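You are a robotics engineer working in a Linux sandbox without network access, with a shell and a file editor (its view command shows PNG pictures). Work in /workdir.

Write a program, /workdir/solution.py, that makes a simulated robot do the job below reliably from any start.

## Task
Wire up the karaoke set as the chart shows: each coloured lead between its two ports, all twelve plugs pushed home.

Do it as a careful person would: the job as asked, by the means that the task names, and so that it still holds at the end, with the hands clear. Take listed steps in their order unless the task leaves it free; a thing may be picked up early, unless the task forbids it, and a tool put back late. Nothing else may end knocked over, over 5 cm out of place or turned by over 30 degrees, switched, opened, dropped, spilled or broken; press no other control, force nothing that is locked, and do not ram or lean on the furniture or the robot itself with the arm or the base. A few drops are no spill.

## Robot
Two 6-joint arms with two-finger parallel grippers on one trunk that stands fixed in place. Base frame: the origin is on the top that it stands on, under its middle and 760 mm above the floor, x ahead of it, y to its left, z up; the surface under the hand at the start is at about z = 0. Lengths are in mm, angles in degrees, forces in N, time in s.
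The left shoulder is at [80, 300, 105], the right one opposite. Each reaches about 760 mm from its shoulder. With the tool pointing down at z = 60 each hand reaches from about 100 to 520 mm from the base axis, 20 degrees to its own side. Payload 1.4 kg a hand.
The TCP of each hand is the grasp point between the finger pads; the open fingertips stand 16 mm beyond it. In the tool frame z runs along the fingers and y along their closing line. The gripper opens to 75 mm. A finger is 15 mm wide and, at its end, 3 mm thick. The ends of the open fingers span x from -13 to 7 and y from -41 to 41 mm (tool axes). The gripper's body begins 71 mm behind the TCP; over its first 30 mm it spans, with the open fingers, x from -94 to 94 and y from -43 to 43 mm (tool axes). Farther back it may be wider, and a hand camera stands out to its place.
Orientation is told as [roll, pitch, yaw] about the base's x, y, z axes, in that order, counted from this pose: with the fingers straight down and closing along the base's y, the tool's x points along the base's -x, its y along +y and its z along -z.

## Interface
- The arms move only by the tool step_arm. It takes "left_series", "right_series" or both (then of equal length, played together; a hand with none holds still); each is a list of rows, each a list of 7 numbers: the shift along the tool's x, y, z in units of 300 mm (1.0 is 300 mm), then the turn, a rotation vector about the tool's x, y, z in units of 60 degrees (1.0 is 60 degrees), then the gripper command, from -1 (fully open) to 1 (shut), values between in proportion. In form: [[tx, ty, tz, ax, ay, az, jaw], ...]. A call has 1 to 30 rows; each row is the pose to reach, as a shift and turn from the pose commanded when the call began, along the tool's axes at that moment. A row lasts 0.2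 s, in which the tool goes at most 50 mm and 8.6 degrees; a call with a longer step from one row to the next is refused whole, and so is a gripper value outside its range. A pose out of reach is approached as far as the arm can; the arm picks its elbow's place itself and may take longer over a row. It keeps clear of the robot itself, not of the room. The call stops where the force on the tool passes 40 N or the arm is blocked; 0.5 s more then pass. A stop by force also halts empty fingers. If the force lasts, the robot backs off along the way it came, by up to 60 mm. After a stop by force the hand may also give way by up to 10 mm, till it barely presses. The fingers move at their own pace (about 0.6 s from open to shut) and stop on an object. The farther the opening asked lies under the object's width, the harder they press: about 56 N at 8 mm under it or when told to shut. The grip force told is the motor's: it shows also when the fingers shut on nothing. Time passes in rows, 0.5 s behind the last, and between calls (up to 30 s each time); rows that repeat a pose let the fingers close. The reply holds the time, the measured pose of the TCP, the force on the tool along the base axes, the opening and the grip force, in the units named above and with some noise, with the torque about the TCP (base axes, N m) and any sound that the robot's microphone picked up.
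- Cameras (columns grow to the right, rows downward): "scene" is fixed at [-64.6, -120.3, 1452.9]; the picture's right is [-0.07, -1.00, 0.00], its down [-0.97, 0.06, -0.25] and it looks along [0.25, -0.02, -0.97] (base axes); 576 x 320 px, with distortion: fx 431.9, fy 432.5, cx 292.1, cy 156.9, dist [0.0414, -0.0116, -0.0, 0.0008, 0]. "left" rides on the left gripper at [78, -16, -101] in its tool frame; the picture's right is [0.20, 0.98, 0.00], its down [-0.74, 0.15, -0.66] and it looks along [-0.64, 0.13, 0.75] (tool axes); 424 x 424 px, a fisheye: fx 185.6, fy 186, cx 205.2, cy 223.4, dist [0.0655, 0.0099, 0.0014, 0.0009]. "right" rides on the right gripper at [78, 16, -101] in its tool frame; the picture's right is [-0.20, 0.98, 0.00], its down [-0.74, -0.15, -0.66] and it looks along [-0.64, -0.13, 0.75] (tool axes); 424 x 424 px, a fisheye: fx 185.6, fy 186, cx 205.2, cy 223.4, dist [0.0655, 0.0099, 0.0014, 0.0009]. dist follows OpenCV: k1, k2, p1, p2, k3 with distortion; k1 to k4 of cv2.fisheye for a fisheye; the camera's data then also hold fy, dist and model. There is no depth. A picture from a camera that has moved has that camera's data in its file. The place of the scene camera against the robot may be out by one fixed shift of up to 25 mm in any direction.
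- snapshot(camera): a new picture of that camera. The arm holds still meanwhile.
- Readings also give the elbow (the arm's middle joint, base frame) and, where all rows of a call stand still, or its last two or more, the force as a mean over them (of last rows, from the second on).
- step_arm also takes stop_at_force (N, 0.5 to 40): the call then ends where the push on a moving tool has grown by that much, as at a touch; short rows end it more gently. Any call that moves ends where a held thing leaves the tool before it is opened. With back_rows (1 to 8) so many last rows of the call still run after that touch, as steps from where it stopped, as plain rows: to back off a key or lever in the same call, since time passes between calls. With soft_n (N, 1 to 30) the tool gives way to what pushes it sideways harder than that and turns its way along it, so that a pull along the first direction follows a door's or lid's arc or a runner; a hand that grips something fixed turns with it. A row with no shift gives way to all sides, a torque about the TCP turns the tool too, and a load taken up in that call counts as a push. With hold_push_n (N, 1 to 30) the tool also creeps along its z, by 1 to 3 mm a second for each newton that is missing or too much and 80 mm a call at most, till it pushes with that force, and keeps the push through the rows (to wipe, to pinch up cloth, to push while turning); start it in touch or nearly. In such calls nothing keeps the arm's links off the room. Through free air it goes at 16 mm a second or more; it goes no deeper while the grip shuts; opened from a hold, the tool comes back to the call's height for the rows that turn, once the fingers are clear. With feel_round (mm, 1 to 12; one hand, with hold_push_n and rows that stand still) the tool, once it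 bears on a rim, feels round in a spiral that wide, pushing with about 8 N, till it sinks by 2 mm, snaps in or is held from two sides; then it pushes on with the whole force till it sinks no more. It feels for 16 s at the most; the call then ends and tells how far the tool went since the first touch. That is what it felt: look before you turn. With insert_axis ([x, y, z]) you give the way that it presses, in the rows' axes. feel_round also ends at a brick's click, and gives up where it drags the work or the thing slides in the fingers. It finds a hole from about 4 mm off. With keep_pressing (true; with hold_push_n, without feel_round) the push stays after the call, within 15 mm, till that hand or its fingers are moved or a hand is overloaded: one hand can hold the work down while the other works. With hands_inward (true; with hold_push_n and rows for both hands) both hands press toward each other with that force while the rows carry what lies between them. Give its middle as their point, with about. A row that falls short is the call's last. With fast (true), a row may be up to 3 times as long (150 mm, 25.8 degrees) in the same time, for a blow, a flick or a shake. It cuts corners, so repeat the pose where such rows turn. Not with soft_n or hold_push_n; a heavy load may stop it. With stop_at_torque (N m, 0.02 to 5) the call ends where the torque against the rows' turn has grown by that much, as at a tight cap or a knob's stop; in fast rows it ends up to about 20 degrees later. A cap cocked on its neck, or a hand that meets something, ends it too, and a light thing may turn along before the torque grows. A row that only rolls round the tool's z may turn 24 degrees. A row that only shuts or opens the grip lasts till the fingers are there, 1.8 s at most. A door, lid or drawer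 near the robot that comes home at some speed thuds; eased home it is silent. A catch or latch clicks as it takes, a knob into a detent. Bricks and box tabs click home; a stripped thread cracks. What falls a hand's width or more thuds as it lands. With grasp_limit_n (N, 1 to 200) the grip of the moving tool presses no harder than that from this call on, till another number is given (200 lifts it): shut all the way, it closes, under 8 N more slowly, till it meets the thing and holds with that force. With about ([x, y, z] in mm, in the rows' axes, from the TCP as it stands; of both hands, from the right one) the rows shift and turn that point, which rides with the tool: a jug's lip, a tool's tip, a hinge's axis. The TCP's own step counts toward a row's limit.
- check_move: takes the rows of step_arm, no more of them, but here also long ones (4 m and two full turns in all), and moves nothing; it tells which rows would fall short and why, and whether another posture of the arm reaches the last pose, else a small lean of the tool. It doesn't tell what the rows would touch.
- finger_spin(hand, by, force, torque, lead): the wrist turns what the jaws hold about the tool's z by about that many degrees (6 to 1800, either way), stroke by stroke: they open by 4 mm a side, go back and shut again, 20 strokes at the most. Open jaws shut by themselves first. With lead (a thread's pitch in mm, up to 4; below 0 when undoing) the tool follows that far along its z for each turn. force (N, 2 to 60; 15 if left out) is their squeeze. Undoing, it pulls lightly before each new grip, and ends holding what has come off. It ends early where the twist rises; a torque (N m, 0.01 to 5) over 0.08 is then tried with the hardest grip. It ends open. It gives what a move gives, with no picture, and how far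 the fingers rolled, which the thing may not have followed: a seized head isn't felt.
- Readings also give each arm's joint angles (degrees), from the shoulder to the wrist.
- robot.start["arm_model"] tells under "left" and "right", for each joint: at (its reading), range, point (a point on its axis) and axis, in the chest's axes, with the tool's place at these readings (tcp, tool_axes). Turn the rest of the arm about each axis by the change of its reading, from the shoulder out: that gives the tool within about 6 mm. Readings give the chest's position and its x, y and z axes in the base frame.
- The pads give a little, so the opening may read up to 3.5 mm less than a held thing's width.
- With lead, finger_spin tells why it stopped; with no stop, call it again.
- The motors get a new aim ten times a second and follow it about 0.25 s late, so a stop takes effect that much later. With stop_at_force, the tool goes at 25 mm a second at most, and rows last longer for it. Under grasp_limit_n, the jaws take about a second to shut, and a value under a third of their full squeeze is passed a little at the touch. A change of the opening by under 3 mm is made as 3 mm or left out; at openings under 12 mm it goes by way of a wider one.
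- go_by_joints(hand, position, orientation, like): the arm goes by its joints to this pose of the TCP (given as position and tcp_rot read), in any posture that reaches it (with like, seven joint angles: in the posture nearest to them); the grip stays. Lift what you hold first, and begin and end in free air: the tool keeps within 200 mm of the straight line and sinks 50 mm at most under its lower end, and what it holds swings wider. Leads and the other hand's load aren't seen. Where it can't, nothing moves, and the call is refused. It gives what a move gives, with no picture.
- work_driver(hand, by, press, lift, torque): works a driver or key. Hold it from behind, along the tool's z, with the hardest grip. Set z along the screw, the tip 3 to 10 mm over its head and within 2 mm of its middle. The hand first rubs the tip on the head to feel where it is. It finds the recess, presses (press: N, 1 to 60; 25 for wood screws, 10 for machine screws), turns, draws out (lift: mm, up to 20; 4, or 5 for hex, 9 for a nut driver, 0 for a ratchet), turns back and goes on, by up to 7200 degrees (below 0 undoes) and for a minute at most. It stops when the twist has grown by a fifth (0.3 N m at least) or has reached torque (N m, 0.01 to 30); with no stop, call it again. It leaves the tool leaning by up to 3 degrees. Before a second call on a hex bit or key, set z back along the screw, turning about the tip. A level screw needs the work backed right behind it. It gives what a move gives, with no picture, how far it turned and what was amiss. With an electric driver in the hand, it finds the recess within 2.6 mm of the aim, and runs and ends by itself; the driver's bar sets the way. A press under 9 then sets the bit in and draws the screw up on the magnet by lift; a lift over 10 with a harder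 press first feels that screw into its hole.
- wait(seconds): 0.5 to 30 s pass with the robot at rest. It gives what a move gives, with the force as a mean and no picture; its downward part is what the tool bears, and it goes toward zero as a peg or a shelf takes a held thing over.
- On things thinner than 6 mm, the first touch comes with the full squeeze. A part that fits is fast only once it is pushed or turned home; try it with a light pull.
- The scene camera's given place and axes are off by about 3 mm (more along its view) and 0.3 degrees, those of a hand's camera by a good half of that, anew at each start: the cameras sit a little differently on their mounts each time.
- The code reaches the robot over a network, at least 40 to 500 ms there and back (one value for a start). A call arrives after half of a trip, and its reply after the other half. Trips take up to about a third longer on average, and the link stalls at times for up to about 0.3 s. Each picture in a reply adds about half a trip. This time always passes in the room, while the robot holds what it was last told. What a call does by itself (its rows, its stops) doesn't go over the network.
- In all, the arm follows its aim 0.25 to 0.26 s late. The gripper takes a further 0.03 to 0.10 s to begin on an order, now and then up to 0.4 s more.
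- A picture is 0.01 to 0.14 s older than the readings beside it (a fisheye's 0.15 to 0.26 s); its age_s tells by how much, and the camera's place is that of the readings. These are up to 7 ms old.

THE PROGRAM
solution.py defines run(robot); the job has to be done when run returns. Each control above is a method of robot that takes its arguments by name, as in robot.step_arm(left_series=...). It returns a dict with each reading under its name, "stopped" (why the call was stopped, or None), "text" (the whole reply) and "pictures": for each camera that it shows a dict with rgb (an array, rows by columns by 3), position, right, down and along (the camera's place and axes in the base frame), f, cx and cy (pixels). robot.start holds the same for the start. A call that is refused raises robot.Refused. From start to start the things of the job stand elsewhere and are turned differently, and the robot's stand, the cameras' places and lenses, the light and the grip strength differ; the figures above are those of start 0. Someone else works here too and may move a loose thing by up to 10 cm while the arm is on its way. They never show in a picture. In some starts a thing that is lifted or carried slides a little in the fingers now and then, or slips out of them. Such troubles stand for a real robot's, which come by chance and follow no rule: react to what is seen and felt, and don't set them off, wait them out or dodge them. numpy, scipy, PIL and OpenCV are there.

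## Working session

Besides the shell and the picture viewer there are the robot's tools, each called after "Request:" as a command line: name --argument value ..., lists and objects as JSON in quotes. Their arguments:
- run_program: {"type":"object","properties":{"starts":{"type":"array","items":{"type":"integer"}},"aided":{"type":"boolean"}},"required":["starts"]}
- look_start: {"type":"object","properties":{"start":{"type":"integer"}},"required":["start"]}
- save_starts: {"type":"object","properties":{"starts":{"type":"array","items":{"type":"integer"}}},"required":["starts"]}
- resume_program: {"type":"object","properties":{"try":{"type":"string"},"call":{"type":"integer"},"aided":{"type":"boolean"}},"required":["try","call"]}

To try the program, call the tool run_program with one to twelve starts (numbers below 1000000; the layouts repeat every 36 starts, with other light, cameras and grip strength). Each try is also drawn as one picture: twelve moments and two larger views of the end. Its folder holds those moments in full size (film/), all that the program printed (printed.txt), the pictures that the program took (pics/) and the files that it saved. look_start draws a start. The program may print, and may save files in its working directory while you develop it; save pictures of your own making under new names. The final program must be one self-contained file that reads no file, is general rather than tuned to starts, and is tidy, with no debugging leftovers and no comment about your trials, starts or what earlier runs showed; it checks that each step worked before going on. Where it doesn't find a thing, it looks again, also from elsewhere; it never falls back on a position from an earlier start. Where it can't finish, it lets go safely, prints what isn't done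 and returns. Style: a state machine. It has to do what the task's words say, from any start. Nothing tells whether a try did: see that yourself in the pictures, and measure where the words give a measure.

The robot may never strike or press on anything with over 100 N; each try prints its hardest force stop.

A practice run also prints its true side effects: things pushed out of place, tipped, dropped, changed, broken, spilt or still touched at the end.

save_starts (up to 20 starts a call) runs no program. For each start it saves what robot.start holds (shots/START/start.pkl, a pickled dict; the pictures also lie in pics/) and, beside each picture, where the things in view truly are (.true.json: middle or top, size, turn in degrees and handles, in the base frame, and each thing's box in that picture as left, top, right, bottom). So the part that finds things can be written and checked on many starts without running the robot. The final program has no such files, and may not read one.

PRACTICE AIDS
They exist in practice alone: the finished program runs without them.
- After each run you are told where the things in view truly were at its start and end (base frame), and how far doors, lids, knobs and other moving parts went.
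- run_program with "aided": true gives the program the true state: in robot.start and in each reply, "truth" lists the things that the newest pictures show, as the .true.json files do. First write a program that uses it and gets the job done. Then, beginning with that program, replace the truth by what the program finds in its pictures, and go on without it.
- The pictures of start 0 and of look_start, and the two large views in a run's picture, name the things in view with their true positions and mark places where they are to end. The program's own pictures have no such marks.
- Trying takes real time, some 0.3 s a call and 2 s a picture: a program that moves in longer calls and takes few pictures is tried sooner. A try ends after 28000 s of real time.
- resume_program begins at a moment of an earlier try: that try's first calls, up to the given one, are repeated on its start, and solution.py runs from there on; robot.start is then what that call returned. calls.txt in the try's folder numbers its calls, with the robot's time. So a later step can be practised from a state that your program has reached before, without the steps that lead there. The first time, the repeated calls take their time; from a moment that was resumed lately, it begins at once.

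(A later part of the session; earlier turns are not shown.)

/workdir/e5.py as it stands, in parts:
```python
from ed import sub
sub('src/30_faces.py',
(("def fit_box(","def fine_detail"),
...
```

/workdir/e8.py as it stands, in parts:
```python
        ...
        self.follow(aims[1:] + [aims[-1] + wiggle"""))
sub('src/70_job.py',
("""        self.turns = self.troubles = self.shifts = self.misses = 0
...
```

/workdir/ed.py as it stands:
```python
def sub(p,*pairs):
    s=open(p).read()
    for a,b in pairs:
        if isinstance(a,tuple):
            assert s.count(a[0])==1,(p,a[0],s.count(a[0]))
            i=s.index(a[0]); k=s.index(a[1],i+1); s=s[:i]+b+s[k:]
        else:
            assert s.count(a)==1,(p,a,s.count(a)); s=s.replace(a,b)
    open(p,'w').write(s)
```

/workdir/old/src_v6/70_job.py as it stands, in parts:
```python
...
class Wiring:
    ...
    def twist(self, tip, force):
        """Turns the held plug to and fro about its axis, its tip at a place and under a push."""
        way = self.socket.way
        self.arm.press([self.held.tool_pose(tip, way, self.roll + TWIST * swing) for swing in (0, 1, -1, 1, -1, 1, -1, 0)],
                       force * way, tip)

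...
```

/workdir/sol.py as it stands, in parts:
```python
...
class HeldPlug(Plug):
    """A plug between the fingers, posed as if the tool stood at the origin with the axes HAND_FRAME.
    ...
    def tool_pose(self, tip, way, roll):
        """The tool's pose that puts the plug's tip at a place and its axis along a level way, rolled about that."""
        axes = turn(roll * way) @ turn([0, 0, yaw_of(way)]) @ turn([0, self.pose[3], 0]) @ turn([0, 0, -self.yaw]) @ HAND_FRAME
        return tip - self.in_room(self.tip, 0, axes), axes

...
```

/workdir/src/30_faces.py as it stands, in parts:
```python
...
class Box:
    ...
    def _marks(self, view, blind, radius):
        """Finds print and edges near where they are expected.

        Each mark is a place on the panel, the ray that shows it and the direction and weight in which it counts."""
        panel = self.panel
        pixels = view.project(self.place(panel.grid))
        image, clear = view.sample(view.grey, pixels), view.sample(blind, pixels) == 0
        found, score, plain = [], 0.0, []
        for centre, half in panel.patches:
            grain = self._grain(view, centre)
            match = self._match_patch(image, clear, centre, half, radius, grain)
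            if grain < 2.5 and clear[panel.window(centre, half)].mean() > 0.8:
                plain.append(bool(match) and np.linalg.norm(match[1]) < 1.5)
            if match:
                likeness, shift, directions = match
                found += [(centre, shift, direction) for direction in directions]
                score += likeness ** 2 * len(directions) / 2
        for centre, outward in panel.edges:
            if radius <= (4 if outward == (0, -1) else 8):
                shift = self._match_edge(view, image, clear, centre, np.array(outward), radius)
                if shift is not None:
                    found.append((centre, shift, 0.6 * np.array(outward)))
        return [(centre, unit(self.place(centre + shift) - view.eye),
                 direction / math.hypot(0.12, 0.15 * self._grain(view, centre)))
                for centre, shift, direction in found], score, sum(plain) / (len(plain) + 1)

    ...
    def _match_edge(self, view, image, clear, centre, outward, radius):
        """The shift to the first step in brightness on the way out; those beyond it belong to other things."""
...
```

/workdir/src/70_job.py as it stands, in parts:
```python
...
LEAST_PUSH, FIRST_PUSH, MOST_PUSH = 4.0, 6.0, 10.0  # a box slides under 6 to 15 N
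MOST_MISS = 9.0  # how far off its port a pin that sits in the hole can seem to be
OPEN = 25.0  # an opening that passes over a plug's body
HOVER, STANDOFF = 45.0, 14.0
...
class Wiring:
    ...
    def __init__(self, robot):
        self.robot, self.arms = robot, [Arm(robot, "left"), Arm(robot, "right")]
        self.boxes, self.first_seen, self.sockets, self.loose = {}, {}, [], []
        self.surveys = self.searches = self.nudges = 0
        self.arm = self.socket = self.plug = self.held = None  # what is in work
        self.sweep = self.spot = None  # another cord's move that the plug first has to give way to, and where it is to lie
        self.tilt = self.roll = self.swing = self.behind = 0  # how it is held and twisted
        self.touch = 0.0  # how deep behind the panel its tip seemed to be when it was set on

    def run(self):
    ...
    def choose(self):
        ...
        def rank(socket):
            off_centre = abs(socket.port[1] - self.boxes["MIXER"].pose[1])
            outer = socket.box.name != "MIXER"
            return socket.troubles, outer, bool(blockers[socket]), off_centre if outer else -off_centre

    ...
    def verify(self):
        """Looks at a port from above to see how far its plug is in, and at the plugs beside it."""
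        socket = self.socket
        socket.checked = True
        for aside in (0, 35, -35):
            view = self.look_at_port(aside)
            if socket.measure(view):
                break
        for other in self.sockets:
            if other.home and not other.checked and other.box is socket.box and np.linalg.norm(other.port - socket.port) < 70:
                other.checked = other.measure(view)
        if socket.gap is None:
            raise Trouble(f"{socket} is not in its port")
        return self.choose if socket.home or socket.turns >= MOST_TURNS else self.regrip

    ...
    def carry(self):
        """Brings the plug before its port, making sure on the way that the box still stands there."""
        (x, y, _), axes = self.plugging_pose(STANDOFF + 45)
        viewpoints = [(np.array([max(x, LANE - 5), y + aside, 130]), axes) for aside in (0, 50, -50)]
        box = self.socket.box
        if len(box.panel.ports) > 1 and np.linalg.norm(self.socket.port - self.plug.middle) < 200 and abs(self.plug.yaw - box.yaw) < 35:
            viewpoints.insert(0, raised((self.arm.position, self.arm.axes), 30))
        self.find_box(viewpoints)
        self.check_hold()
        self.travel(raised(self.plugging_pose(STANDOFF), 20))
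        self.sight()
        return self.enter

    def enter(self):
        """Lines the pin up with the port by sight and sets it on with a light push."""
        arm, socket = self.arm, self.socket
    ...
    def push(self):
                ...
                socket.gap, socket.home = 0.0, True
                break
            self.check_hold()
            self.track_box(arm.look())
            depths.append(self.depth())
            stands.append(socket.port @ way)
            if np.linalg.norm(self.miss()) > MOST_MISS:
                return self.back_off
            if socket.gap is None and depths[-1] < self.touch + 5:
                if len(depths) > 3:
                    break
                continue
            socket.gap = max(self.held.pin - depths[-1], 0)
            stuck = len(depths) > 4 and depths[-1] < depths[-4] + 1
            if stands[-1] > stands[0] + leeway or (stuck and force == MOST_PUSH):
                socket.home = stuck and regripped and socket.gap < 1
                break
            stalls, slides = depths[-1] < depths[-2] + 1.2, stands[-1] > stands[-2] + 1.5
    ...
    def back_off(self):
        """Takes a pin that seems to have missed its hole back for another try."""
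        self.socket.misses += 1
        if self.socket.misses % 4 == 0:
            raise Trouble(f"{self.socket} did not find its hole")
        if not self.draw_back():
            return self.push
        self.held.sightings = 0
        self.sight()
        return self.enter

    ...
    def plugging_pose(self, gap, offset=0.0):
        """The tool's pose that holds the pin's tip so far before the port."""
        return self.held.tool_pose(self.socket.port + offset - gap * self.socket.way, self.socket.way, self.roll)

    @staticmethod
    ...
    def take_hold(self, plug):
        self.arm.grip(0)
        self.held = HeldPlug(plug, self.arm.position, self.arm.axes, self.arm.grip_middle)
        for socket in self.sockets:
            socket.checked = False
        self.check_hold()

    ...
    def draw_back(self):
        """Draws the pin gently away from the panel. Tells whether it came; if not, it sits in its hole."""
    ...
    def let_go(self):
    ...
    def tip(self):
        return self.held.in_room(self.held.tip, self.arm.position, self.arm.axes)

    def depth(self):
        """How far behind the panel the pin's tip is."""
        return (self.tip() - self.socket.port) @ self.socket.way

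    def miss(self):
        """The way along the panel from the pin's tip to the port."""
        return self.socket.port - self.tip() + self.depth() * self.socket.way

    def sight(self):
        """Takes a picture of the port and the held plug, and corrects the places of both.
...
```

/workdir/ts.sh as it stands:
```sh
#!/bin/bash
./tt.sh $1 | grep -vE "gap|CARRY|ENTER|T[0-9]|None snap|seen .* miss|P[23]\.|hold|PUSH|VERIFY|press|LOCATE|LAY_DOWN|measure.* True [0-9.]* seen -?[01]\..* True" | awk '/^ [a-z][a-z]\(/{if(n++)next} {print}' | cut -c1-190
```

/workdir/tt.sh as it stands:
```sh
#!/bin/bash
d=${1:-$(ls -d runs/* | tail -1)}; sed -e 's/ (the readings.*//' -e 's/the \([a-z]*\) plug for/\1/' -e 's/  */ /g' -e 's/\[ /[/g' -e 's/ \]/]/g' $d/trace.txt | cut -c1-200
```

```bash
cd /workdir && python t40.py runs/045_* runs/041_* runs/040_* | cut -c1-220; ./tt.sh runs/045_start102 | awk '/ENTER green MICS B/{p=1} p{print; n++} n>95{exit}'
```

```text
7.3 9.4 045_start102 468 the green plug for MICS B left MISS (-2.0, 0.9, -2.3) (-9.5, -0.9, -9.4) (-11.4, -1.6, -4.9) 11.1
8.3 9.3 040_start37 730 the green plug for MIXER MIC 2 right ok (-1.2, -2.1, -0.3) (-8.9, -4.3, -8.3) (-15.7, -2.0, -6.5) 15.2
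9.1 8.3 040_start39 1017 the orange plug for MIXER OUT R right ok (-2.3, 0.3, 0.8) (-8.5, -0.3, -8.3) (-15.0, -0.0, -7.1) 15.8
6.6 7.0 045_start102 450 the green plug for MICS B left MISS (-1.0, 1.1, -0.4) (-9.3, 0.3, -7.0) (-12.1, 0.2, -3.5) 10.2
6.4 6.1 045_start102 432 the green plug for MICS B left MISS (-2.5, 0.6, 0.3) (-9.8, 0.6, -6.1) (-11.3, 0.1, -2.6) 11.2
5.9 5.6 041_start66 504 the yellow plug for MICS A left ok (-1.9, -0.2, 0.3) (-6.3, 0.5, -5.6) (-8.6, -1.1, -1.2) 15.2
0.8 5.5 041_start66 814 the purple plug for MUSIC L right MISS (3.4, -1.8, 5.9) (2.8, -1.3, 5.3) (2.5, -1.3, 4.6) -2.5
5.4 2.6 040_start58 877 the blue plug for LEFT IN left ok (0.3, -1.0, 2.6) (-3.9, 0.3, -2.6) (-9.2, -0.6, -2.8) 15.0
4.7 5.3 041_start66 320 the orange plug for MIXER OUT R right ok (-2.3, 0.2, -0.7) (-3.5, -1.2, -5.2) (-5.5, -1.3, -2.1) 12.8
5.3 1.5 041_start94 234 the purple plug for MIXER MUSIC L right ok (0.2, 1.7, 3.4) (-2.3, -0.5, -1.4) (-4.0, -0.1, -1.7) 7.7
5.1 2.1 041_start94 769 the blue plug for LEFT IN left ok (0.3, -0.3, 3.0) (-3.2, -0.1, -2.1) (-8.5, -0.8, -2.3) 16.4
5.0 2.0 045_start56 776 the blue plug for LEFT IN left ok (0.2, -0.8, 3.0) (-4.8, -0.1, -2.0) (-10.2, -0.9, -2.4) 18.1
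5.0 2.6 041_start52 797 the blue plug for LEFT IN left ok (-0.3, 0.3, 2.4) (-4.9, -0.1, -2.6) (-10.6, 0.1, -3.0) 17.2
5.0 4.9 041_start66 433 the green plug for MICS B left ok (-2.7, 1.1, -0.2) (-8.3, -0.6, -4.9) (-13.5, -2.0, -0.6) 20.2
4.4 4.8 045_start102 939 the green plug for MICS B left ok (-2.7, -0.6, -0.3) (-7.7, -1.4, -4.6) (-14.9, -2.6, -0.6) 21.7
4.6 2.8 040_start79 197 the purple plug for MIXER MUSIC L left ok (-1.2, -0.2, 1.9) (-3.7, -0.6, -2.7) (-6.3, -1.2, -2.9) 10.2
4.4 2.1 045_start53 131 the purple plug for MIXER MUSIC L left ok (-0.5, -0.8, 2.3) (-3.7, -0.2, -2.1) (-6.6, -0.6, -2.0) 10.5
2.8 4.4 040_start79 499 the blue plug for MIXER OUT L left ok (-2.9, 1.7, -2.3) (-7.9, -0.1, -4.4) (-13.4, 0.1, -4.5) 18.4
4.3 2.1 040_start39 824 the blue plug for LEFT IN left ok (0.4, -0.9, 2.1) (-5.3, 0.0, -2.1) (-10.0, 0.1, -2.9) 18.6
4.1 3.9 045_start102 486 the green plug for MICS B left MISS (-3.2, 0.2, 0.3) (-10.1, 0.7, -3.8) (-11.7, 0.6, -0.9) 9.8
4.1 2.2 045_start46 634 the orange plug for RIGHT IN right ok (-0.3, 0.8, 1.8) (-5.1, -0.5, -2.1) (-10.3, -0.7, -2.9) 18.6
3.9 0.5 045_start102 754 the red plug for MUSIC R right ok (2.2, -1.0, 3.7) (-1.3, -0.5, -0.2) (-2.9, -1.6, -0.2) 7.1
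3.6 0.4 040_start37 248 the green plug for MIXER MIC 2 right MISS (-2.5, -1.0, 3.1) (-3.6, 0.0, -0.4) (-3.6, 0.2, -0.0) 3.8
3.6 2.2 041_start52 200 the purple plug for MIXER MUSIC L left ok (-1.2, -0.9, 1.4) (-4.2, -0.4, -2.2) (-7.5, -1.4, -2.1) 11.6
3.2 3.5 045_start53 747 the red plug for MUSIC R right ok (-2.3, 0.2, -0.3) (-3.7, 0.9, -3.4) (-7.4, 0.8, -0.9) 9.8
1.6 3.4 045_start56 101 the red plug for MIXER MUSIC R right MISS (2.4, 1.8, 4.7) (2.2, 1.0, 3.3) (1.9, 1.6, 3.1) -2.0
3.4 1.8 041_start94 467 the purple plug for MUSIC L right ok (-1.4, -0.0, 1.7) (-4.7, 0.5, -1.7) (-7.0, -1.1, -2.4) 11.1
3.4 1.9 045_start46 457 the purple plug for MUSIC L right ok (1.5, -0.2, 5.3) (1.9, -0.4, 1.9) (1.5, -0.6, 1.8) 6.7
3.4 1.6 045_start53 669 the green plug for MICS B left ok (-1.3, -0.6, 1.7) (-3.4, 0.7, -1.4) (-7.3, 0.2, -1.9) 14.0
3.0 3.3 041_start62 336 the blue plug for MIXER OUT L right ok (-2.2, -0.9, -1.4) (-6.5, 1.8, -2.8) (-12.3, 2.1, -2.0) 22.3
3.3 3.1 040_start37 362 the purple plug for MIXER MUSIC L right ok (-2.1, -0.5, 0.2) (-5.2, -0.1, -3.1) (-9.5, 0.2, -3.2) 12.5
1.3 3.2 045_start102 127 the red plug for MIXER MUSIC R right MISS (2.7, 0.3, 4.3) (2.4, 0.7, 3.1) (2.2, 0.7, 3.2) -2.2
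1.5 3.1 045_start56 344 the purple plug for MIXER MUSIC L right ok (-1.3, -0.3, -1.6) (-4.1, -0.3, -3.1) (-8.1, 0.2, -3.3) 11.2
3.0 1.7 041_start94 418 the green plug for MIXER MIC 2 right ok (-2.2, -0.7, 1.2) (-3.9, 0.7, -1.5) (-6.5, 0.6, -0.8) 14.6
3.0 1.4 041_start66 251 the green plug for MIXER MIC 2 right ok (-2.4, 0.6, 1.5) (-4.0, -0.3, -1.4) (-6.5, -0.9, -0.4) 15.9
3.0 2.7 040_start39 206 the green plug for MIXER MIC 2 right ok (-2.0, -0.2, 0.3) (-4.6, 0.1, -2.7) (-7.3, 1.5, -1.0) 14.7
3.0 2.2 045_start46 365 the orange plug for MIXER OUT R right ok (-2.3, 1.2, 0.1) (-3.9, -0.9, -2.0) (-5.3, -0.0, -1.4) 13.3
1.6 2.9 040_start37 228 the green plug for MIXER MIC 2 right MISS (-3.0, 0.6, -1.8) (-3.7, -0.5, -2.9) (-4.2, 0.0, -2.8) 3.8
2.9 0.9 040_start39 616 the orange plug for RIGHT IN right ok (0.1, 0.2, 2.3) (-5.5, -0.8, -0.4) (-10.3, -2.4, -0.8) 14.7
2.8 2.5 045_start46 681 the blue plug for LEFT IN left ok (-2.0, -0.2, 0.3) (-4.1, 0.2, -2.5) (-9.4, -0.0, -3.4) 15.9
2.6 2.2 040_start58 350 the blue plug for MIXER OUT L right ok (-1.6, -0.1, 0.4) (-4.7, 1.2, -1.9) (-10.3, 1.1, -0.3) 20.3
2.6 1.1 045_start46 544 the red plug for MUSIC R right ok (-0.1, 1.4, 1.3) (-3.1, 0.3, -1.1) (-4.8, -0.2, -1.2) 9.6
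2.1 2.6 041_start62 247 the purple plug for MIXER MUSIC L right ok (-2.6, -0.6, -0.6) (-5.2, 0.0, -2.6) (-9.4, 1.0, -2.9) 13.1
2.6 2.1 045_start102 794 the orange plug for RIGHT IN right ok (-0.5, 0.5, 0.4) (-7.0, -0.1, -2.1) (-11.4, -1.0, -2.5) 18.4
2.6 1.3 045_start46 586 the yellow plug for MICS A left ok (-2.3, 1.5, -0.1) (-4.5, -0.9, -1.0) (-8.0, -0.7, -0.4) 15.2
2.5 1.7 040_start79 643 the green plug for MICS B left ok (-1.7, -1.0, 0.7) (-4.0, -0.3, -1.7) (-8.0, -0.7, -1.4) 14.1
1.5 2.4 045_start56 407 the blue plug for MIXER OUT L right ok (-1.6, -0.1, -0.9) (-5.2, 0.2, -2.4) (-11.5, 1.0, -2.9) 18.7
1.7 2.4 041_start66 368 the purple plug for MIXER MUSIC L right MISS (1.1, 2.0, 3.6) (1.3, 1.1, 2.1) (0.8, 1.4, 2.0) -1.0
2.3 1.2 040_start37 778 the green plug for MIXER MIC 2 right ok (-1.7, -2.4, -1.2) (-4.5, -0.1, -1.2) (-8.5, 0.2, 0.3) 14.1
2.3 1.2 041_start62 157 the orange plug for MIXER OUT R right ok (-2.4, 0.9, 0.9) (-3.2, 0.0, -1.2) (-4.4, 0.5, -1.0) 9.4
2.3 1.9 040_start37 210 the green plug for MIXER MIC 2 right MISS (-2.9, 0.5, 0.0) (-3.5, -1.1, -1.6) (-3.9, -0.8, -1.2) 3.6
1.5 2.2 040_start79 864 the orange plug for RIGHT IN right ok (-2.3, -0.8, -0.6) (-5.2, -0.8, -2.1) (-9.5, -0.4, -2.7) 15.6
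2.2 2.0 045_start102 268 the green plug for MIXER MIC 2 right ok (-1.1, 0.2, 0.2) (-4.4, -0.2, -2.0) (-6.6, -0.2, 0.1) 16.1
2.2 1.8 040_start37 584 the yellow plug for MICS A left ok (-1.7, -0.0, 0.4) (-5.6, -0.6, -1.7) (-8.5, -0.9, -0.4) 14.8
2.2 0.4 045_start46 500 the green plug for MICS B left ok (-3.2, 1.0, -2.2) (-6.1, -0.2, -0.4) (-11.5, -0.3, -0.7) 20.1
2.1 1.3 040_start58 166 the orange plug for MIXER OUT R right ok (-1.5, 1.0, 0.4) (-2.5, -0.3, -1.3) (-4.5, -0.4, -0.7) 10.2
1.1 2.1 041_start66 1098 the orange plug for RIGHT IN right ok (-1.0, 0.3, -1.2) (-5.4, -0.5, -2.0) (-11.1, -0.8, -1.6) 18.3
2.0 1.5 041_start62 205 the red plug for MIXER MUSIC R right ok (-2.4, -0.6, 0.3) (-4.0, 0.3, -1.5) (-6.1, 0.3, -0.5) 9.9
2.0 0.8 040_start37 404 the orange plug for MIXER OUT R right ok (-2.6, 0.4, 1.3) (-2.7, 0.3, -0.7) (-3.5, 0.3, -0.5) 10.9
2.0 0.7 040_start58 947 the orange plug for RIGHT IN right ok (-2.9, -0.2, 1.4) (-7.4, -0.3, -0.6) (-12.9, -1.4, -0.7) 18.2
0.2 2.0 041_start66 834 the purple plug for MUSIC L right ok (-0.2, -1.2, -1.3) (-1.1, -1.4, -1.4) (-1.8, -1.6, -1.5) 5.5
2.0 1.9 041_start62 518 the green plug for MICS B left ok (-2.0, 0.3, -0.1) (-5.7, -0.7, -1.8) (-11.8, -0.8, -0.8) 19.3
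1.9 0.8 041_start52 351 the blue plug for MIXER OUT L left ok (-2.8, 0.1, 1.1) (-3.3, 0.2, -0.8) (-5.3, 0.5, -1.1) 12.6
1.3 1.1 040_start37 192 the green plug for MIXER MIC 2 right MISS (-2.2, -0.1, -1.0) (-3.2, 1.0, -0.4) (-3.7, 1.3, -0.6) 3.5
155
 432 ENTER green MICS B left
 434 gap 8.0 side -1.5 up 0.2 box [345.8 69.6 29.8 -3.9] held [-0.5 -7.6 -2.3 -0.] f [-1. -1. -0.]
 436 gap 4.6 side -0.6 up 0.3 box [345.5 69.5 29.8 -4.1] held [-0.4 -7.7 -2. -0.] f [-1. -1. -1.]
 438 gap -2.5 side 0.6 up 0.3 box [345.6 69.4 30.2 -4.2] held [-0.2 -7.5 -2. 0.] f [-0. -1. 0.]
 439 P2.0 > -9.9 side 0.5 up -6.3 f [-0. -1. 1.]
 440 gap -9.8 side 0.6 up -6.1 box [345.7 69.4 30.3 -4.2] held [-0.2 -7.6 -1.8 0.] f [-0. -1. 1.]
 441 P3.5 > -11.3 side 0.1 up -2.6 f [-4. 0. 1.]
 441 PUSH green MICS B left
 442 T6.0 > -12.0 side -0.1 up -2.4 f [-6. 2. -1.]
 443 seen 11.2 miss 3.1 [346.5 72. -3.9] True
 444 T6.0 > -11.3 side 2.7 up -1.2 f [-6. 4. -2.]
 445 seen 10.0 miss 3.4 [347.8 72.3 -3.7] True
 446 T6.0 > -9.7 side 3.5 up -0.4 f [-6. 2. -2.]
 447 seen 9.5 miss 3.5 [348. 72.3 -3.7] True
 447 BACK_OFF green MICS B left
 448 T0.0 > 15.5 side 3.5 up 0.1 f [-0. 2. -1.]
 449 seen -12.6 miss 1.2 [345. 68.7 -3.9] True
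 450 seen -12.1 miss 0.9 [344.6 68.4 -4.2] True
 450 gap 12.1 side -0.2 up -0.8 box [344.6 68.4 30.3 -4.2] held [-0.5 -7.8 -1.7 -0.] f [-0. 2. -1.]
 450 ENTER green MICS B left
 452 gap 9.0 side 0.4 up 0.6 box [345.1 69.3 30. -4.] held [-0.1 -7.7 -1.6 0.] f [0. 1. -1.]
 454 gap 4.1 side -0.2 up -0.6 box [344.7 68.5 30.4 -4.1] held [-0.6 -7.8 -1.6 0.] f [1. 0. -1.]
 456 gap -1.0 side 1.1 up -0.4 box [345.3 69.2 30.3 -4.] held [-0.9 -7.2 -1.6 0.] f [0. 0. -1.]
 457 P2.0 > -8.7 side 0.6 up -6.9 f [-0. 1. -0.]
 458 gap -9.3 side 0.3 up -7.0 box [344.8 69.1 30. -4.1] held [-0.6 -7.5 -1.5 0.] f [-0. 1. -0.]
 459 P3.5 > -12.1 side 0.2 up -3.5 f [-2. 1. 0.]
 459 PUSH green MICS B left
 460 T6.0 > -13.0 side -0.6 up -4.0 f [-5. 3. -1.]
 461 seen 10.2 miss 4.0 [347.5 72.3 -3.6] True
 462 T6.0 > -10.3 side 3.3 up -2.0 f [-6. 4. -1.]
 463 seen 10.2 miss 3.8 [347.7 72. -3.6] True
 464 T6.0 > -10.2 side 3.5 up -1.1 f [-6. 3. 0.]
 465 seen 10.0 miss 3.7 [347.8 72.1 -3.4] True
 465 BACK_OFF green MICS B left
 466 T0.0 > 13.4 side 3.2 up -2.0 f [0. 1. -1.]
 467 seen -11.1 miss 2.9 [345.5 68.9 -3.5] True
 468 seen -10.3 miss 2.9 [344.7 68.7 -3.7] True
 468 gap 10.3 side -0.5 up -3.4 box [344.7 68.7 30.5 -3.7] held [-0.5 -7.5 -0.7 0.] f [0. 1. -1.]
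 468 ENTER green MICS B left
 470 gap 8.1 side 0.4 up -0.8 box [345. 69.2 30.5 -3.8] held [-0.4 -7.6 -0.3 0.] f [-0. 0. -1.]
 472 gap 5.1 side 0.1 up -2.2 box [344.6 68.6 30.5 -3.9] held [-0.8 -7.5 -0.1 0.] f [1. -0. -1.]
 474 gap -2.0 side 0.9 up -2.3 box [346. 69.7 30.7 -4.2] held [-0.2 -7.6 0.3 0.] f [-0. -2. -0.]
 475 P2.0 > -9.3 side -0.2 up -8.9 f [0. 2. -1.]
 476 gap -9.5 side -0.9 up -9.4 box [345.7 68.9 30.3 -4.2] held [-0.4 -7.1 -0.1 0.] f [0. 2. -1.]
 477 P3.5 > -11.4 side -1.6 up -4.9 f [-3. 2. -0.]
 477 PUSH green MICS B left
 478 T6.0 > -12.3 side -2.0 up -5.0 f [-5. 2. -1.]
 479 seen 11.1 miss 3.8 [347.1 71.7 -4.2] True
 480 T6.0 > -11.2 side 0.8 up -3.0 f [-7. 3. 0.]
 481 seen 10.3 miss 3.7 [347.9 72.5 -3.8] True
 482 T6.0 > -10.4 side 2.0 up -3.0 f [-6. 3. -1.]
 483 seen 9.1 miss 3.6 [349.2 72.7 -3.6] True
 483 BACK_OFF green MICS B left
 484 T0.0 > 14.6 side 2.3 up -3.4 f [0. 3. 0.]
 485 seen -11.2 miss 5.1 [345.6 68.5 -3.6] True
 486 seen -10.6 miss 5.1 [345. 68.5 -3.6] True
 486 gap 10.6 side -1.7 up -4.6 box [345. 68.5 30.5 -3.6] held [-0.7 -7.4 0.2 0.] f [0. 3. 0.]
 486 ENTER green MICS B left
 488 gap 8.2 side -0.1 up 1.2 box [345. 69.7 30.4 -3.6] held [-0.2 -7.5 0.6 0.] f [-0. 1. -0.]
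 490 gap 6.3 side -0.9 up 2.3 box [345.6 69.4 30.6 -3.5] held [-1. -7.2 0.7 0.] f [-0. 1. 0.]
 492 gap -3.2 side 0.2 up 0.3 box [345.5 68.8 30.1 -3.7] held [-0.4 -7.5 0.6 0.] f [0. 0. -0.]
 493 P2.0 > -10.2 side 0.8 up -4.0 f [0. -0. 0.]
 494 gap -10.1 side 0.7 up -3.8 box [345.8 69. 30.7 -4.] held [-0.2 -7.2 0.8 0.] f [0. -0. 0.]
 495 P3.5 > -11.7 side 0.6 up -0.9 f [-4. 0. -1.]
 495 PUSH green MICS B left
 496 T6.0 > -12.4 side 0.4 up -0.4 f [-6. 2. -1.]
 497 seen 9.8 miss 3.7 [348.3 72. -3.6] True
 498 T6.0 > -9.7 side 3.7 up 0.6 f [-6. 3. -2.]
 499 seen 9.7 miss 3.9 [348.5 72.2 -3.7] True
 500 T6.0 > -9.8 side 4.4 up 0.7 f [-6. 3. -2.]
 501 seen 10.2 miss 4.2 [348.1 72.1 -3.8] True
 501 BACK_OFF green MICS B left
 501 TROUBLE green MICS B did not find its hole
 501 RECOVER green MICS B left
 502 T0.0 > 14.8 side 5.0 up 0.9 f [0. 4. -0.]
 503 seen -12.0 miss 1.3 [345.2 68.5 -4.] True
 503 LAY_DOWN green MICS B left
 509 LOCATE blue LEFT IN left
 606 PICK blue LEFT IN left tilt -15 0 15 0 [221.3 302.7 6.8 -0.6 -14.6] spot [310. 338.7]
 614 hold [7.7 -0.2 -6.6 57.9 0.] 13.9 f [1. -1. 5.]
 615 LAY_DOWN blue LEFT IN left
 621 LOCATE blue LEFT IN left
 625 PICK blue LEFT IN left tilt 46 0 15 8.0 [311.4 338.2 6.8 -0.9 -8.1] spot None
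 632 hold [14.4 -0.2 -7.9 -2.4 0.] 13.6 f [-2. 1. 2.]
 633 CARRY blue LEFT IN left
 639 gap 14.4 side 4.5 up -23.1 box [437.4 233.1 28.4 -1.8] held [-1.1 -7. -2.1 -0.] f [-2. 1. -1.]
 639 ENTER blue LEFT IN left
 641 gap 9.2 side 0.9 up 0.8 box [437.7 234.2 28.4 -2.2] held [-0.6 -6.5 -1.8 -0.] f [-2. -0. -1.]
 643 gap 5.5 side 0.5 up 1.2 box [437.8 233.6 28.6 -2.8] held [-1.2 -7. -1.7 0.] f [-1. 1. 0.]
 645 gap -2.4 side -0.1 up 0.1 box [438.3 234.5 28.8 -3.5] held [-0.6 -6.7 -1.8 0.] f [-1. -0. -1.]
 646 P2.0 > -4.5 side 0.2 up -1.0 f [-1. 0. -1.]
 647 gap -4.2 side 0.5 up -0.4 box [438.7 234.6 29.5 -4.] held [-0.8 -6.9 -1.5 0.] f [-1. 0. -1.]
 648 P3.5 > -8.9 side 1.0 up -1.1 f [-1. -0. -4.]
 648 PUSH blue LEFT IN left
 649 T6.0 > -13.1 side -0.1 up -2.4 f [-2. 1. -5.]
 650 seen 13.8 miss 1.9 [438. 234.7 -4.] True
```

```bash
cd /workdir && ./ts.sh runs/045_start53; cat t37.py t34.py
```

```text
 0 SURVEY None None
 34 LEFT(440,536,-0.5) MICS(424,384,-3.6) MIXER(358,151,0.0) MUSIC(438,-74,0.4) RIGHT(445,-236,-6.7) 
 bl(310,631,-6) ye(249,584,-1) gr(288,540,2) gr(297,269,1) ye(290,229,-5) bl(260,193,-7) re(299,80,-7) pu(290,38,-8) pu(256,-233,-14) re(268,-275,-11) or(252,-324,8)
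 34 SEARCH None None
 70 LEFT(440,536,-0.5) MICS(424,384,-3.6) MIXER(358,151,0.0) MUSIC(438,-74,0.4) RIGHT(445,-236,-6.7) 
 70 SEARCH None left
 73 LEFT(440,536,-0.5) MICS(424,384,-3.6) MIXER(358,151,0.0) MUSIC(438,-74,0.4) RIGHT(445,-236,-6.7) 
 77 PICK red MIXER MUSIC R left tilt 46 0 15 8.0 [297.6 81.1 5.4 -1.1 -7.4] spot None
 117 PICK purple MIXER MUSIC L left tilt 46 0 15 8.0 [286.1 38.3 6.2 0.3 -9.9] spot None
 151 measure MUSIC L True 0.0 seen -3.2 sharp 0.26 True [358.2 150.6 0.2]
 157 PICK orange MIXER OUT R left tilt 39 0 15 8.0 [185.8 112.5 8.8 0.3 8.] spot None
 208 PICK green MIXER MIC 2 left tilt 20 0 15 0 [295.1 269.8 6.9 -1.6 2.2] spot [325. 329.8]
 258 PICK yellow MIXER MIC 1 left tilt 33 0 15 0 [287.8 230.9 6.4 -2.3 0.8] spot [340. 302.9]
 379 PICK blue MIXER OUT L left tilt 20 0 15 0 [258.8 192.6 7.5 -0.1 -7.8] spot [355. 372.6]
 397 PICK yellow MIXER MIC 1 left tilt 46 0 15 8.0 [335.9 312.3 6.8 -1.4 15.7] spot None
 441 PICK green MIXER MIC 2 left tilt 46 0 15 8.0 [323.3 349.2 7.4 0.1 30.8] spot None
 456 TROUBLE green MIXER MIC 2 and its port are not both in sight
 456 RECOVER green MIXER MIC 2 left
 492 PICK green MIXER MIC 2 left tilt 20 0 15 0 [321.5 350.9 6.5 -2.1 46.] spot [310. 350.9]
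 516 PICK blue MIXER OUT L left tilt 33 0 15 0 [364. 353.5 6.9 -1.2 57.9] spot [340. 305.5]
 534 PICK blue MIXER OUT L left tilt 46 0 15 8.0 [338.3 305.7 6.6 -2.1 35.6] spot None
 585 PICK purple MUSIC L right tilt 46 0 15 8.0 [264.7 -162. 4.8 -2.8 -33.2] spot None
 637 PICK green MICS B left tilt 10 0 15 0 [287.9 483.6 8.1 0.2 -73.1] spot [355. 411.6]
 655 PICK green MICS B left tilt 46 0 15 8.0 [348.4 412.1 7.2 -0.8 -28.4] spot None
 715 PICK red MUSIC R right tilt 20 0 15 0 [257.6 -241.2 3.9 -3.9 -11.] spot [385. -133.2]
 733 PICK red MUSIC R right tilt 46 0 15 8.0 [379.3 -136.1 4.5 -2.9 43.7] spot None
 779 PICK yellow MICS A left tilt 46 0 15 8.0 [244.8 581.1 6.9 -1.4 24.1] spot None
 825 PICK blue LEFT IN left tilt 46 0 15 8.0 [304.5 626.9 7. -1.7 13.8] spot None
 976 PICK orange RIGHT IN right tilt 0 0 15 0 [252.6 -322.6 6.4 -2.2 7.8] spot [325. -334.6]
 994 PICK orange RIGHT IN right tilt 46 0 15 8.0 [323.4 -332. 6.4 -2.4 4.6] spot None
1043 SEARCH green MIXER MIC 2 left
1062 LEFT(441,537,-1.1) MICS(423,384,-3.5) MIXER(359,151,0.1) MUSIC(440,-75,-0.1) RIGHT(446,-239,-6.1) 
1065 TROUBLE no way to lay green MIXER MIC 2 elsewhere
1065 RECOVER green MIXER MIC 2 left
1069 TROUBLE no way to lay green MIXER MIC 2 elsewhere
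1069 RECOVER green MIXER MIC 2 left
1073 SEARCH green MIXER MIC 2 left
1092 LEFT(441,537,-1.1) MICS(423,384,-3.5) MIXER(359,151,0.1) MUSIC(440,-75,-0.1) RIGHT(446,-239,-6.1) 
1095 SEARCH green MIXER MIC 2 left
1114 LEFT(441,537,-1.1) MICS(423,384,-3.5) MIXER(359,151,0.1) MUSIC(440,-75,-0.1) RIGHT(446,-239,-6.1) 
1117 SEARCH green MIXER MIC 2 left
1136 LEFT(441,537,-1.1) MICS(423,384,-3.5) MIXER(359,151,0.1) MUSIC(440,-75,-0.1) RIGHT(446,-239,-6.1) 
1139 TROUBLE no way to lay green MIXER MIC 2 elsewhere
1139 RECOVER green MIXER MIC 2 left
1168 FINISH orange MIXER OUT R left
1171 LEFT(439,538,-0.4) MICS(423,385,-3.4) MIXER(357,149,0.1) MUSIC(437,-73,0.7) RIGHT(446,-239,-6.1) 
1171 real time 3109
from rv import *
import sys
R=Run(sys.argv[1]); ims=[]
for c in map(int,sys.argv[2:]):
    v=R.view(c); im=canvas(v,1.5)[::-1,::-1].copy(); cv2.putText(im,str(v.call),(4,16),0,.55,(0,255,255),1); ims.append(im)
cv2.imwrite('v/a.png',mont(ims,2))
from rv import *
import sys
R=Run(sys.argv[1]); ims=[]
for c in map(int,sys.argv[2:]):
    j=R.state(c); p=copy.copy(j.plug); S=4
    nxt=[x[0] for x in R.S if x[0]>c][0]
    for k in [k for k in R.snaps if c<k<=nxt]:
        v=R.view(k,j); im=canvas(v,S); b=p.pose.copy(); ok=p.track(v,8)
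        a,o,t=p._outline(v,p.pose); dots(im,v.project(p.middle+a[:,None]*p.axis+o),S)
        ims.append(crop(im,v,p.middle,S,300)); print(k,b,ok,p.pose,'tool',v.tool_position,'lik %.2f'%p.likeness(v))
    for k in range(c,nxt+1):
        n,kw,o=R.L[k]
        if 'left_position' in o: print('  ',k,n,o[j.arm.side+'_position'],o[j.arm.side+'_tcp_rot'],o[j.arm.side+'_wrist_force'],o[j.arm.side+'_width'])
cv2.imwrite('v/a.png',mont(ims,2))
```

```bash
cd /workdir && python t37.py 045_start53 440 455 491 1064
```

```text
(no output)
```

View /workdir/v/a.png

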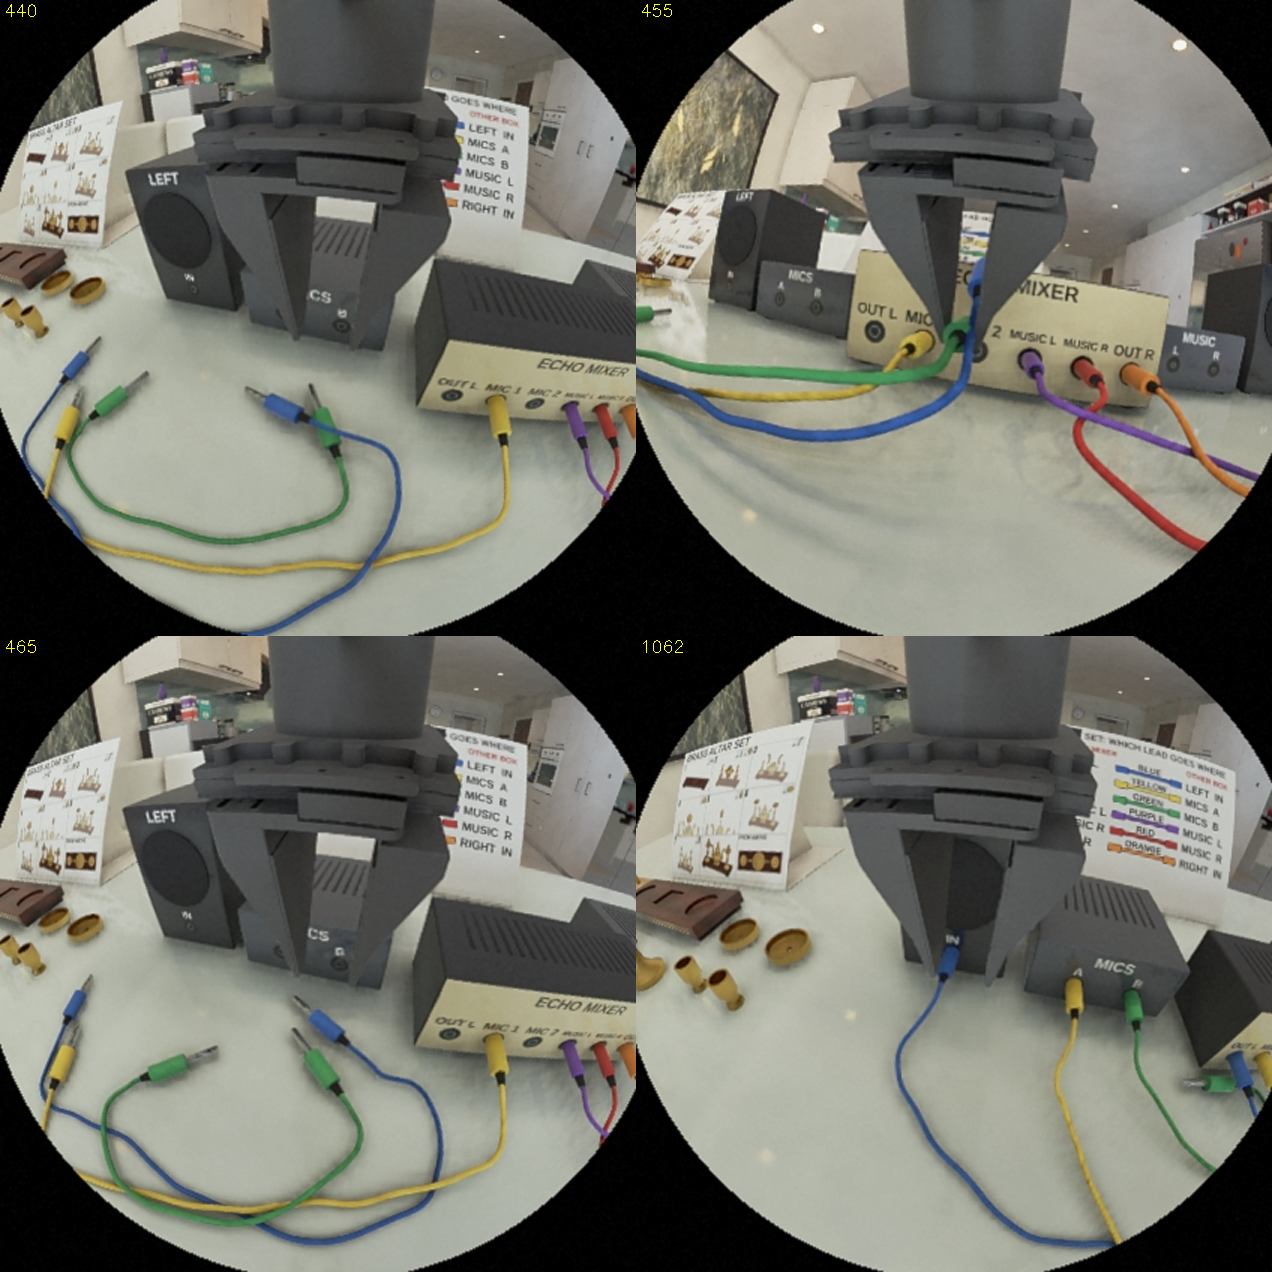

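```bash
cd /workdir && cp -r src old/src_v8 && cat > e1.py <<'EOF'
from ed import sub
sub('src/30_faces.py',
("""            if radius <= (4 if outward == (0, -1) else 8):
                shift = self._match_edge(view, image, clear, centre, np.array(outward), radius)
                if shift is not None:
                    found.append((centre, shift, 0.6 * np.array(outward)))
""","""            at_foot = outward == (0, -1)  # the box's shadow blurs this edge
            if radius <= (4 if at_foot else 8):
                shift = self._match_edge(view, image, clear, centre, np.array(outward), radius)
                if shift is not None:
                    found.append((centre, shift, (0.09 if at_foot else 0.6) * np.array(outward)))
"""))
sub('src/70_job.py',
("return socket.troubles, outer,","return socket.troubles // 2, outer,"),
("""        self.touch = 0.0  # how deep behind the panel its tip seemed to be when it was set on
""","""        self.farther = 0.0  # how much farther off the panel has felt than it looks
        self.touch = 0.0  # how deep behind the panel the tip seemed to be when it was set on
"""),
("""            self.sight()
            self.touch = max(self.depth(), 1)
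""","""            self.sight()
            if force > 2 and np.linalg.norm(self.miss() + offset) > MOST_PLAY:
                return self.back_off
            self.touch = max(self.depth(), 1)
"""),
("""MOST_MISS = 9.0  # how far off its port a pin that sits in the hole can seem to be
""","""MOST_PLAY, MOST_MISS = 4.5, 9.0  # how far off its port a pin in the hole can seem to be, when set on and when pushed
"""),
(("""            if socket.gap is None and depths[-1] < self.touch + 5:
""","""        if socket.gap is None:
            return self.back_off
        self.let_go()"""),
"""            if socket.gap is not None or depths[-1] > self.touch + 5:
                socket.gap = max(self.held.pin - depths[-1], 0)
            stuck = len(depths) > 4 and depths[-1] < depths[-4] + 1
            if stands[-1] > stands[0] + leeway or (stuck and force == MOST_PUSH):
                socket.home = stuck and regripped and socket.gap < 1
                break
            if socket.gap is None and len(depths) > 3:
                break
            stalls, slides = depths[-1] < depths[-2] + 1.2, stands[-1] > stands[-2] + 1.5
            force = np.clip(force + stalls - slides, LEAST_PUSH, MOST_PUSH)
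"""),
('''        """Takes a pin that seems to have missed its hole back for another try."""
''','''        """Takes a pin that seems to have missed its hole back for another try, noting where the panel stopped it."""
'''),
("""        if not self.draw_back():
            return self.push
        self.held.sightings = 0
""","""        stop = self.depth() - 1.5
        if not self.draw_back():
            return self.push
        self.farther, self.held.sightings = np.clip(self.farther + stop, -12, 12), 0
"""),
("""        return self.held.tool_pose(self.socket.port + offset - gap * self.socket.way, self.socket.way, self.roll)
""","""        way = self.socket.way
        return self.held.tool_pose(self.socket.port + offset + (self.farther - gap) * way, way, self.roll)
"""),
("""        self.held = HeldPlug(plug, self.arm.position, self.arm.axes, self.arm.grip_middle)
""","""        self.held, self.farther = HeldPlug(plug, self.arm.position, self.arm.axes, self.arm.grip_middle), 0.0
"""),
("""        return (self.tip() - self.socket.port) @ self.socket.way

""","""        return (self.tip() - self.socket.port) @ self.socket.way - self.farther

"""),
("""        return self.socket.port - self.tip() + self.depth() * self.socket.way
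""","""        to_port, way = self.socket.port - self.tip(), self.socket.way
        return to_port - (to_port @ way) * way
"""))
EOF
python e1.py && ./build.sh dev.py && python chk.py; grep -n "def push" -A36 src/70_job.py; cat rv.py
```

```text
undefined set()
unused set()
attrs set()
unused defs {'__str__'}
321:    def push(self):
322-        """Pushes the plug home while twisting it to and fro, which takes less force than would slide the box."""
323-        arm, socket, way = self.arm, self.socket, self.socket.way
324-        regripped, snaps, force = socket.gap is not None, arm.snaps, FIRST_PUSH
325-        line, depths, stands = self.tip(), [self.depth()], [socket.port @ way]
326-        leeway = np.clip(MOST_SLIDE - self.strayed(socket.box)[0], 4, 12)
327-        while len(depths) < 20 and depths[-1] < self.held.pin + 6:
328-            self.twist(line + ((self.tip() - line) @ way + 1) * way, force)
329-            if arm.snaps > snaps:
330-                self.twist(self.tip() + way, min(force, FIRST_PUSH))
331-                socket.gap, socket.home = 0.0, True
332-                break
333-            self.check_hold()
334-            self.track_box(arm.look())
335-            depths.append(self.depth())
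336-            stands.append(socket.port @ way)
337-            if np.linalg.norm(self.miss()) > MOST_MISS:
338-                return self.back_off
339-            if socket.gap is not None or depths[-1] > self.touch + 5:
340-                socket.gap = max(self.held.pin - depths[-1], 0)
341-            stuck = len(depths) > 4 and depths[-1] < depths[-4] + 1
342-            if stands[-1] > stands[0] + leeway or (stuck and force == MOST_PUSH):
343-                socket.home = stuck and regripped and socket.gap < 1
344-                break
345-            if socket.gap is None and len(depths) > 3:
346-                break
347-            stalls, slides = depths[-1] < depths[-2] + 1.2, stands[-1] > stands[-2] + 1.5
348-            force = np.clip(force + stalls - slides, LEAST_PUSH, MOST_PUSH)
349-        if socket.gap is None:
350-            return self.back_off
351-        self.let_go()
352-        return self.verify
353-
354-    def back_off(self):
355-        """Takes a pin that seems to have missed its hole back for another try, noting where the panel stopped it."""
356-        self.socket.misses += 1
357-        if self.socket.misses % 4 == 0:
import pickle,json,glob,os,numpy as np,cv2
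from sol import *
from mont import mont
np.set_printoptions(precision=1,suppress=True,linewidth=200)
def unplain(o,memo=None):
    memo={} if memo is None else memo
    if isinstance(o,dict) and '__cls' in o:
        if id(o) not in memo:
            memo[id(o)]=x=object.__new__(globals()[o['__cls']]); vars(x).update({k:unplain(v,memo) for k,v in o.items() if k!='__cls'})
            if isinstance(x,Box): x.panel=PANELS[x.name]
        return memo[id(o)]
    if isinstance(o,dict): return {k:unplain(v,memo) for k,v in o.items()}
    if isinstance(o,list): return [unplain(v,memo) for v in o]
    return o
class Run:
    def __init__(s,name):
        s.d=glob.glob(f'runs/{name}*')[0]; s.L=pickle.load(open(s.d+'/log.pkl','rb')); s.S=pickle.load(open(s.d+'/states.pkl','rb'))
        s.snaps=[i for i,x in enumerate(s.L) if x[0]=='snapshot']
        s.files=sorted((int(os.path.basename(f).split('_')[0]),f) for f in glob.glob(s.d+'/pics/*.png') if not os.path.basename(f).startswith('000'))
        assert len(s.files)==len(s.snaps),(len(s.files),len(s.snaps))
    def state(s,call,after=False):
        c,d,n=[x for x in s.S if x[0]>=call][0] if after else [x for x in s.S if x[0]<=call][-1]
        j=object.__new__(Wiring); vars(j).update(unplain(d)); return j
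    def view(s,call,job=None):
        k=max(i for i,c in enumerate(s.snaps) if c<=call); call=s.snaps[k]; job=job or s.state(max(call,[x[0] for x in s.S if x[2]=='choose'][0]))
        side=s.L[call][1]['camera']; p=dict(s.L[call][2]['pictures'][side]); p['rgb']=cv2.imread(s.files[k][1])[...,::-1]
        arm=[a for a in job.arms if a.side==side][0]; arm._read([o for n,_,o in s.L[:call] if 'left_position' in o][-1])
        class R:
            def snapshot(_,camera): return {'pictures':{camera:p}}
        arm.robot=R(); v=arm.look(); v.call=call; return v
def canvas(v,S=3): return cv2.resize(np.uint8(255*np.clip(v.rgb[...,::-1]/230,0,1)**.8),None,fx=S,fy=S,interpolation=cv2.INTER_CUBIC)
def poly(im,uv,S,col=(0,0,255),closed=False): cv2.polylines(im,[np.int32(((np.asarray(uv)+.5)*S-.5)*16)],closed,col,1,cv2.LINE_AA,4)
def dots(im,uv,S,col=(0,0,255)):
    for p in np.asarray(uv): cv2.circle(im,tuple(np.int32(((p+.5)*S-.5)*16)),20,col,-1,cv2.LINE_AA,4)
def crop(im,v,pt,S,h):
    c=np.int32(v.project(pt)*S); im=cv2.copyMakeBorder(im,h,h,h,h,0); c=np.clip(c,0,im.shape[0]-2*h-1); o=im[c[1]:c[1]+2*h,c[0]:c[0]+2*h][::-1,::-1].copy()
    cv2.putText(o,str(v.call),(4,16),0,.55,(0,255,255),1); return o
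class Fake:
    class Refused(Exception): pass
    n=0
    def check_move(s,**k): s.n+=1; return {'text':'ok'}
```

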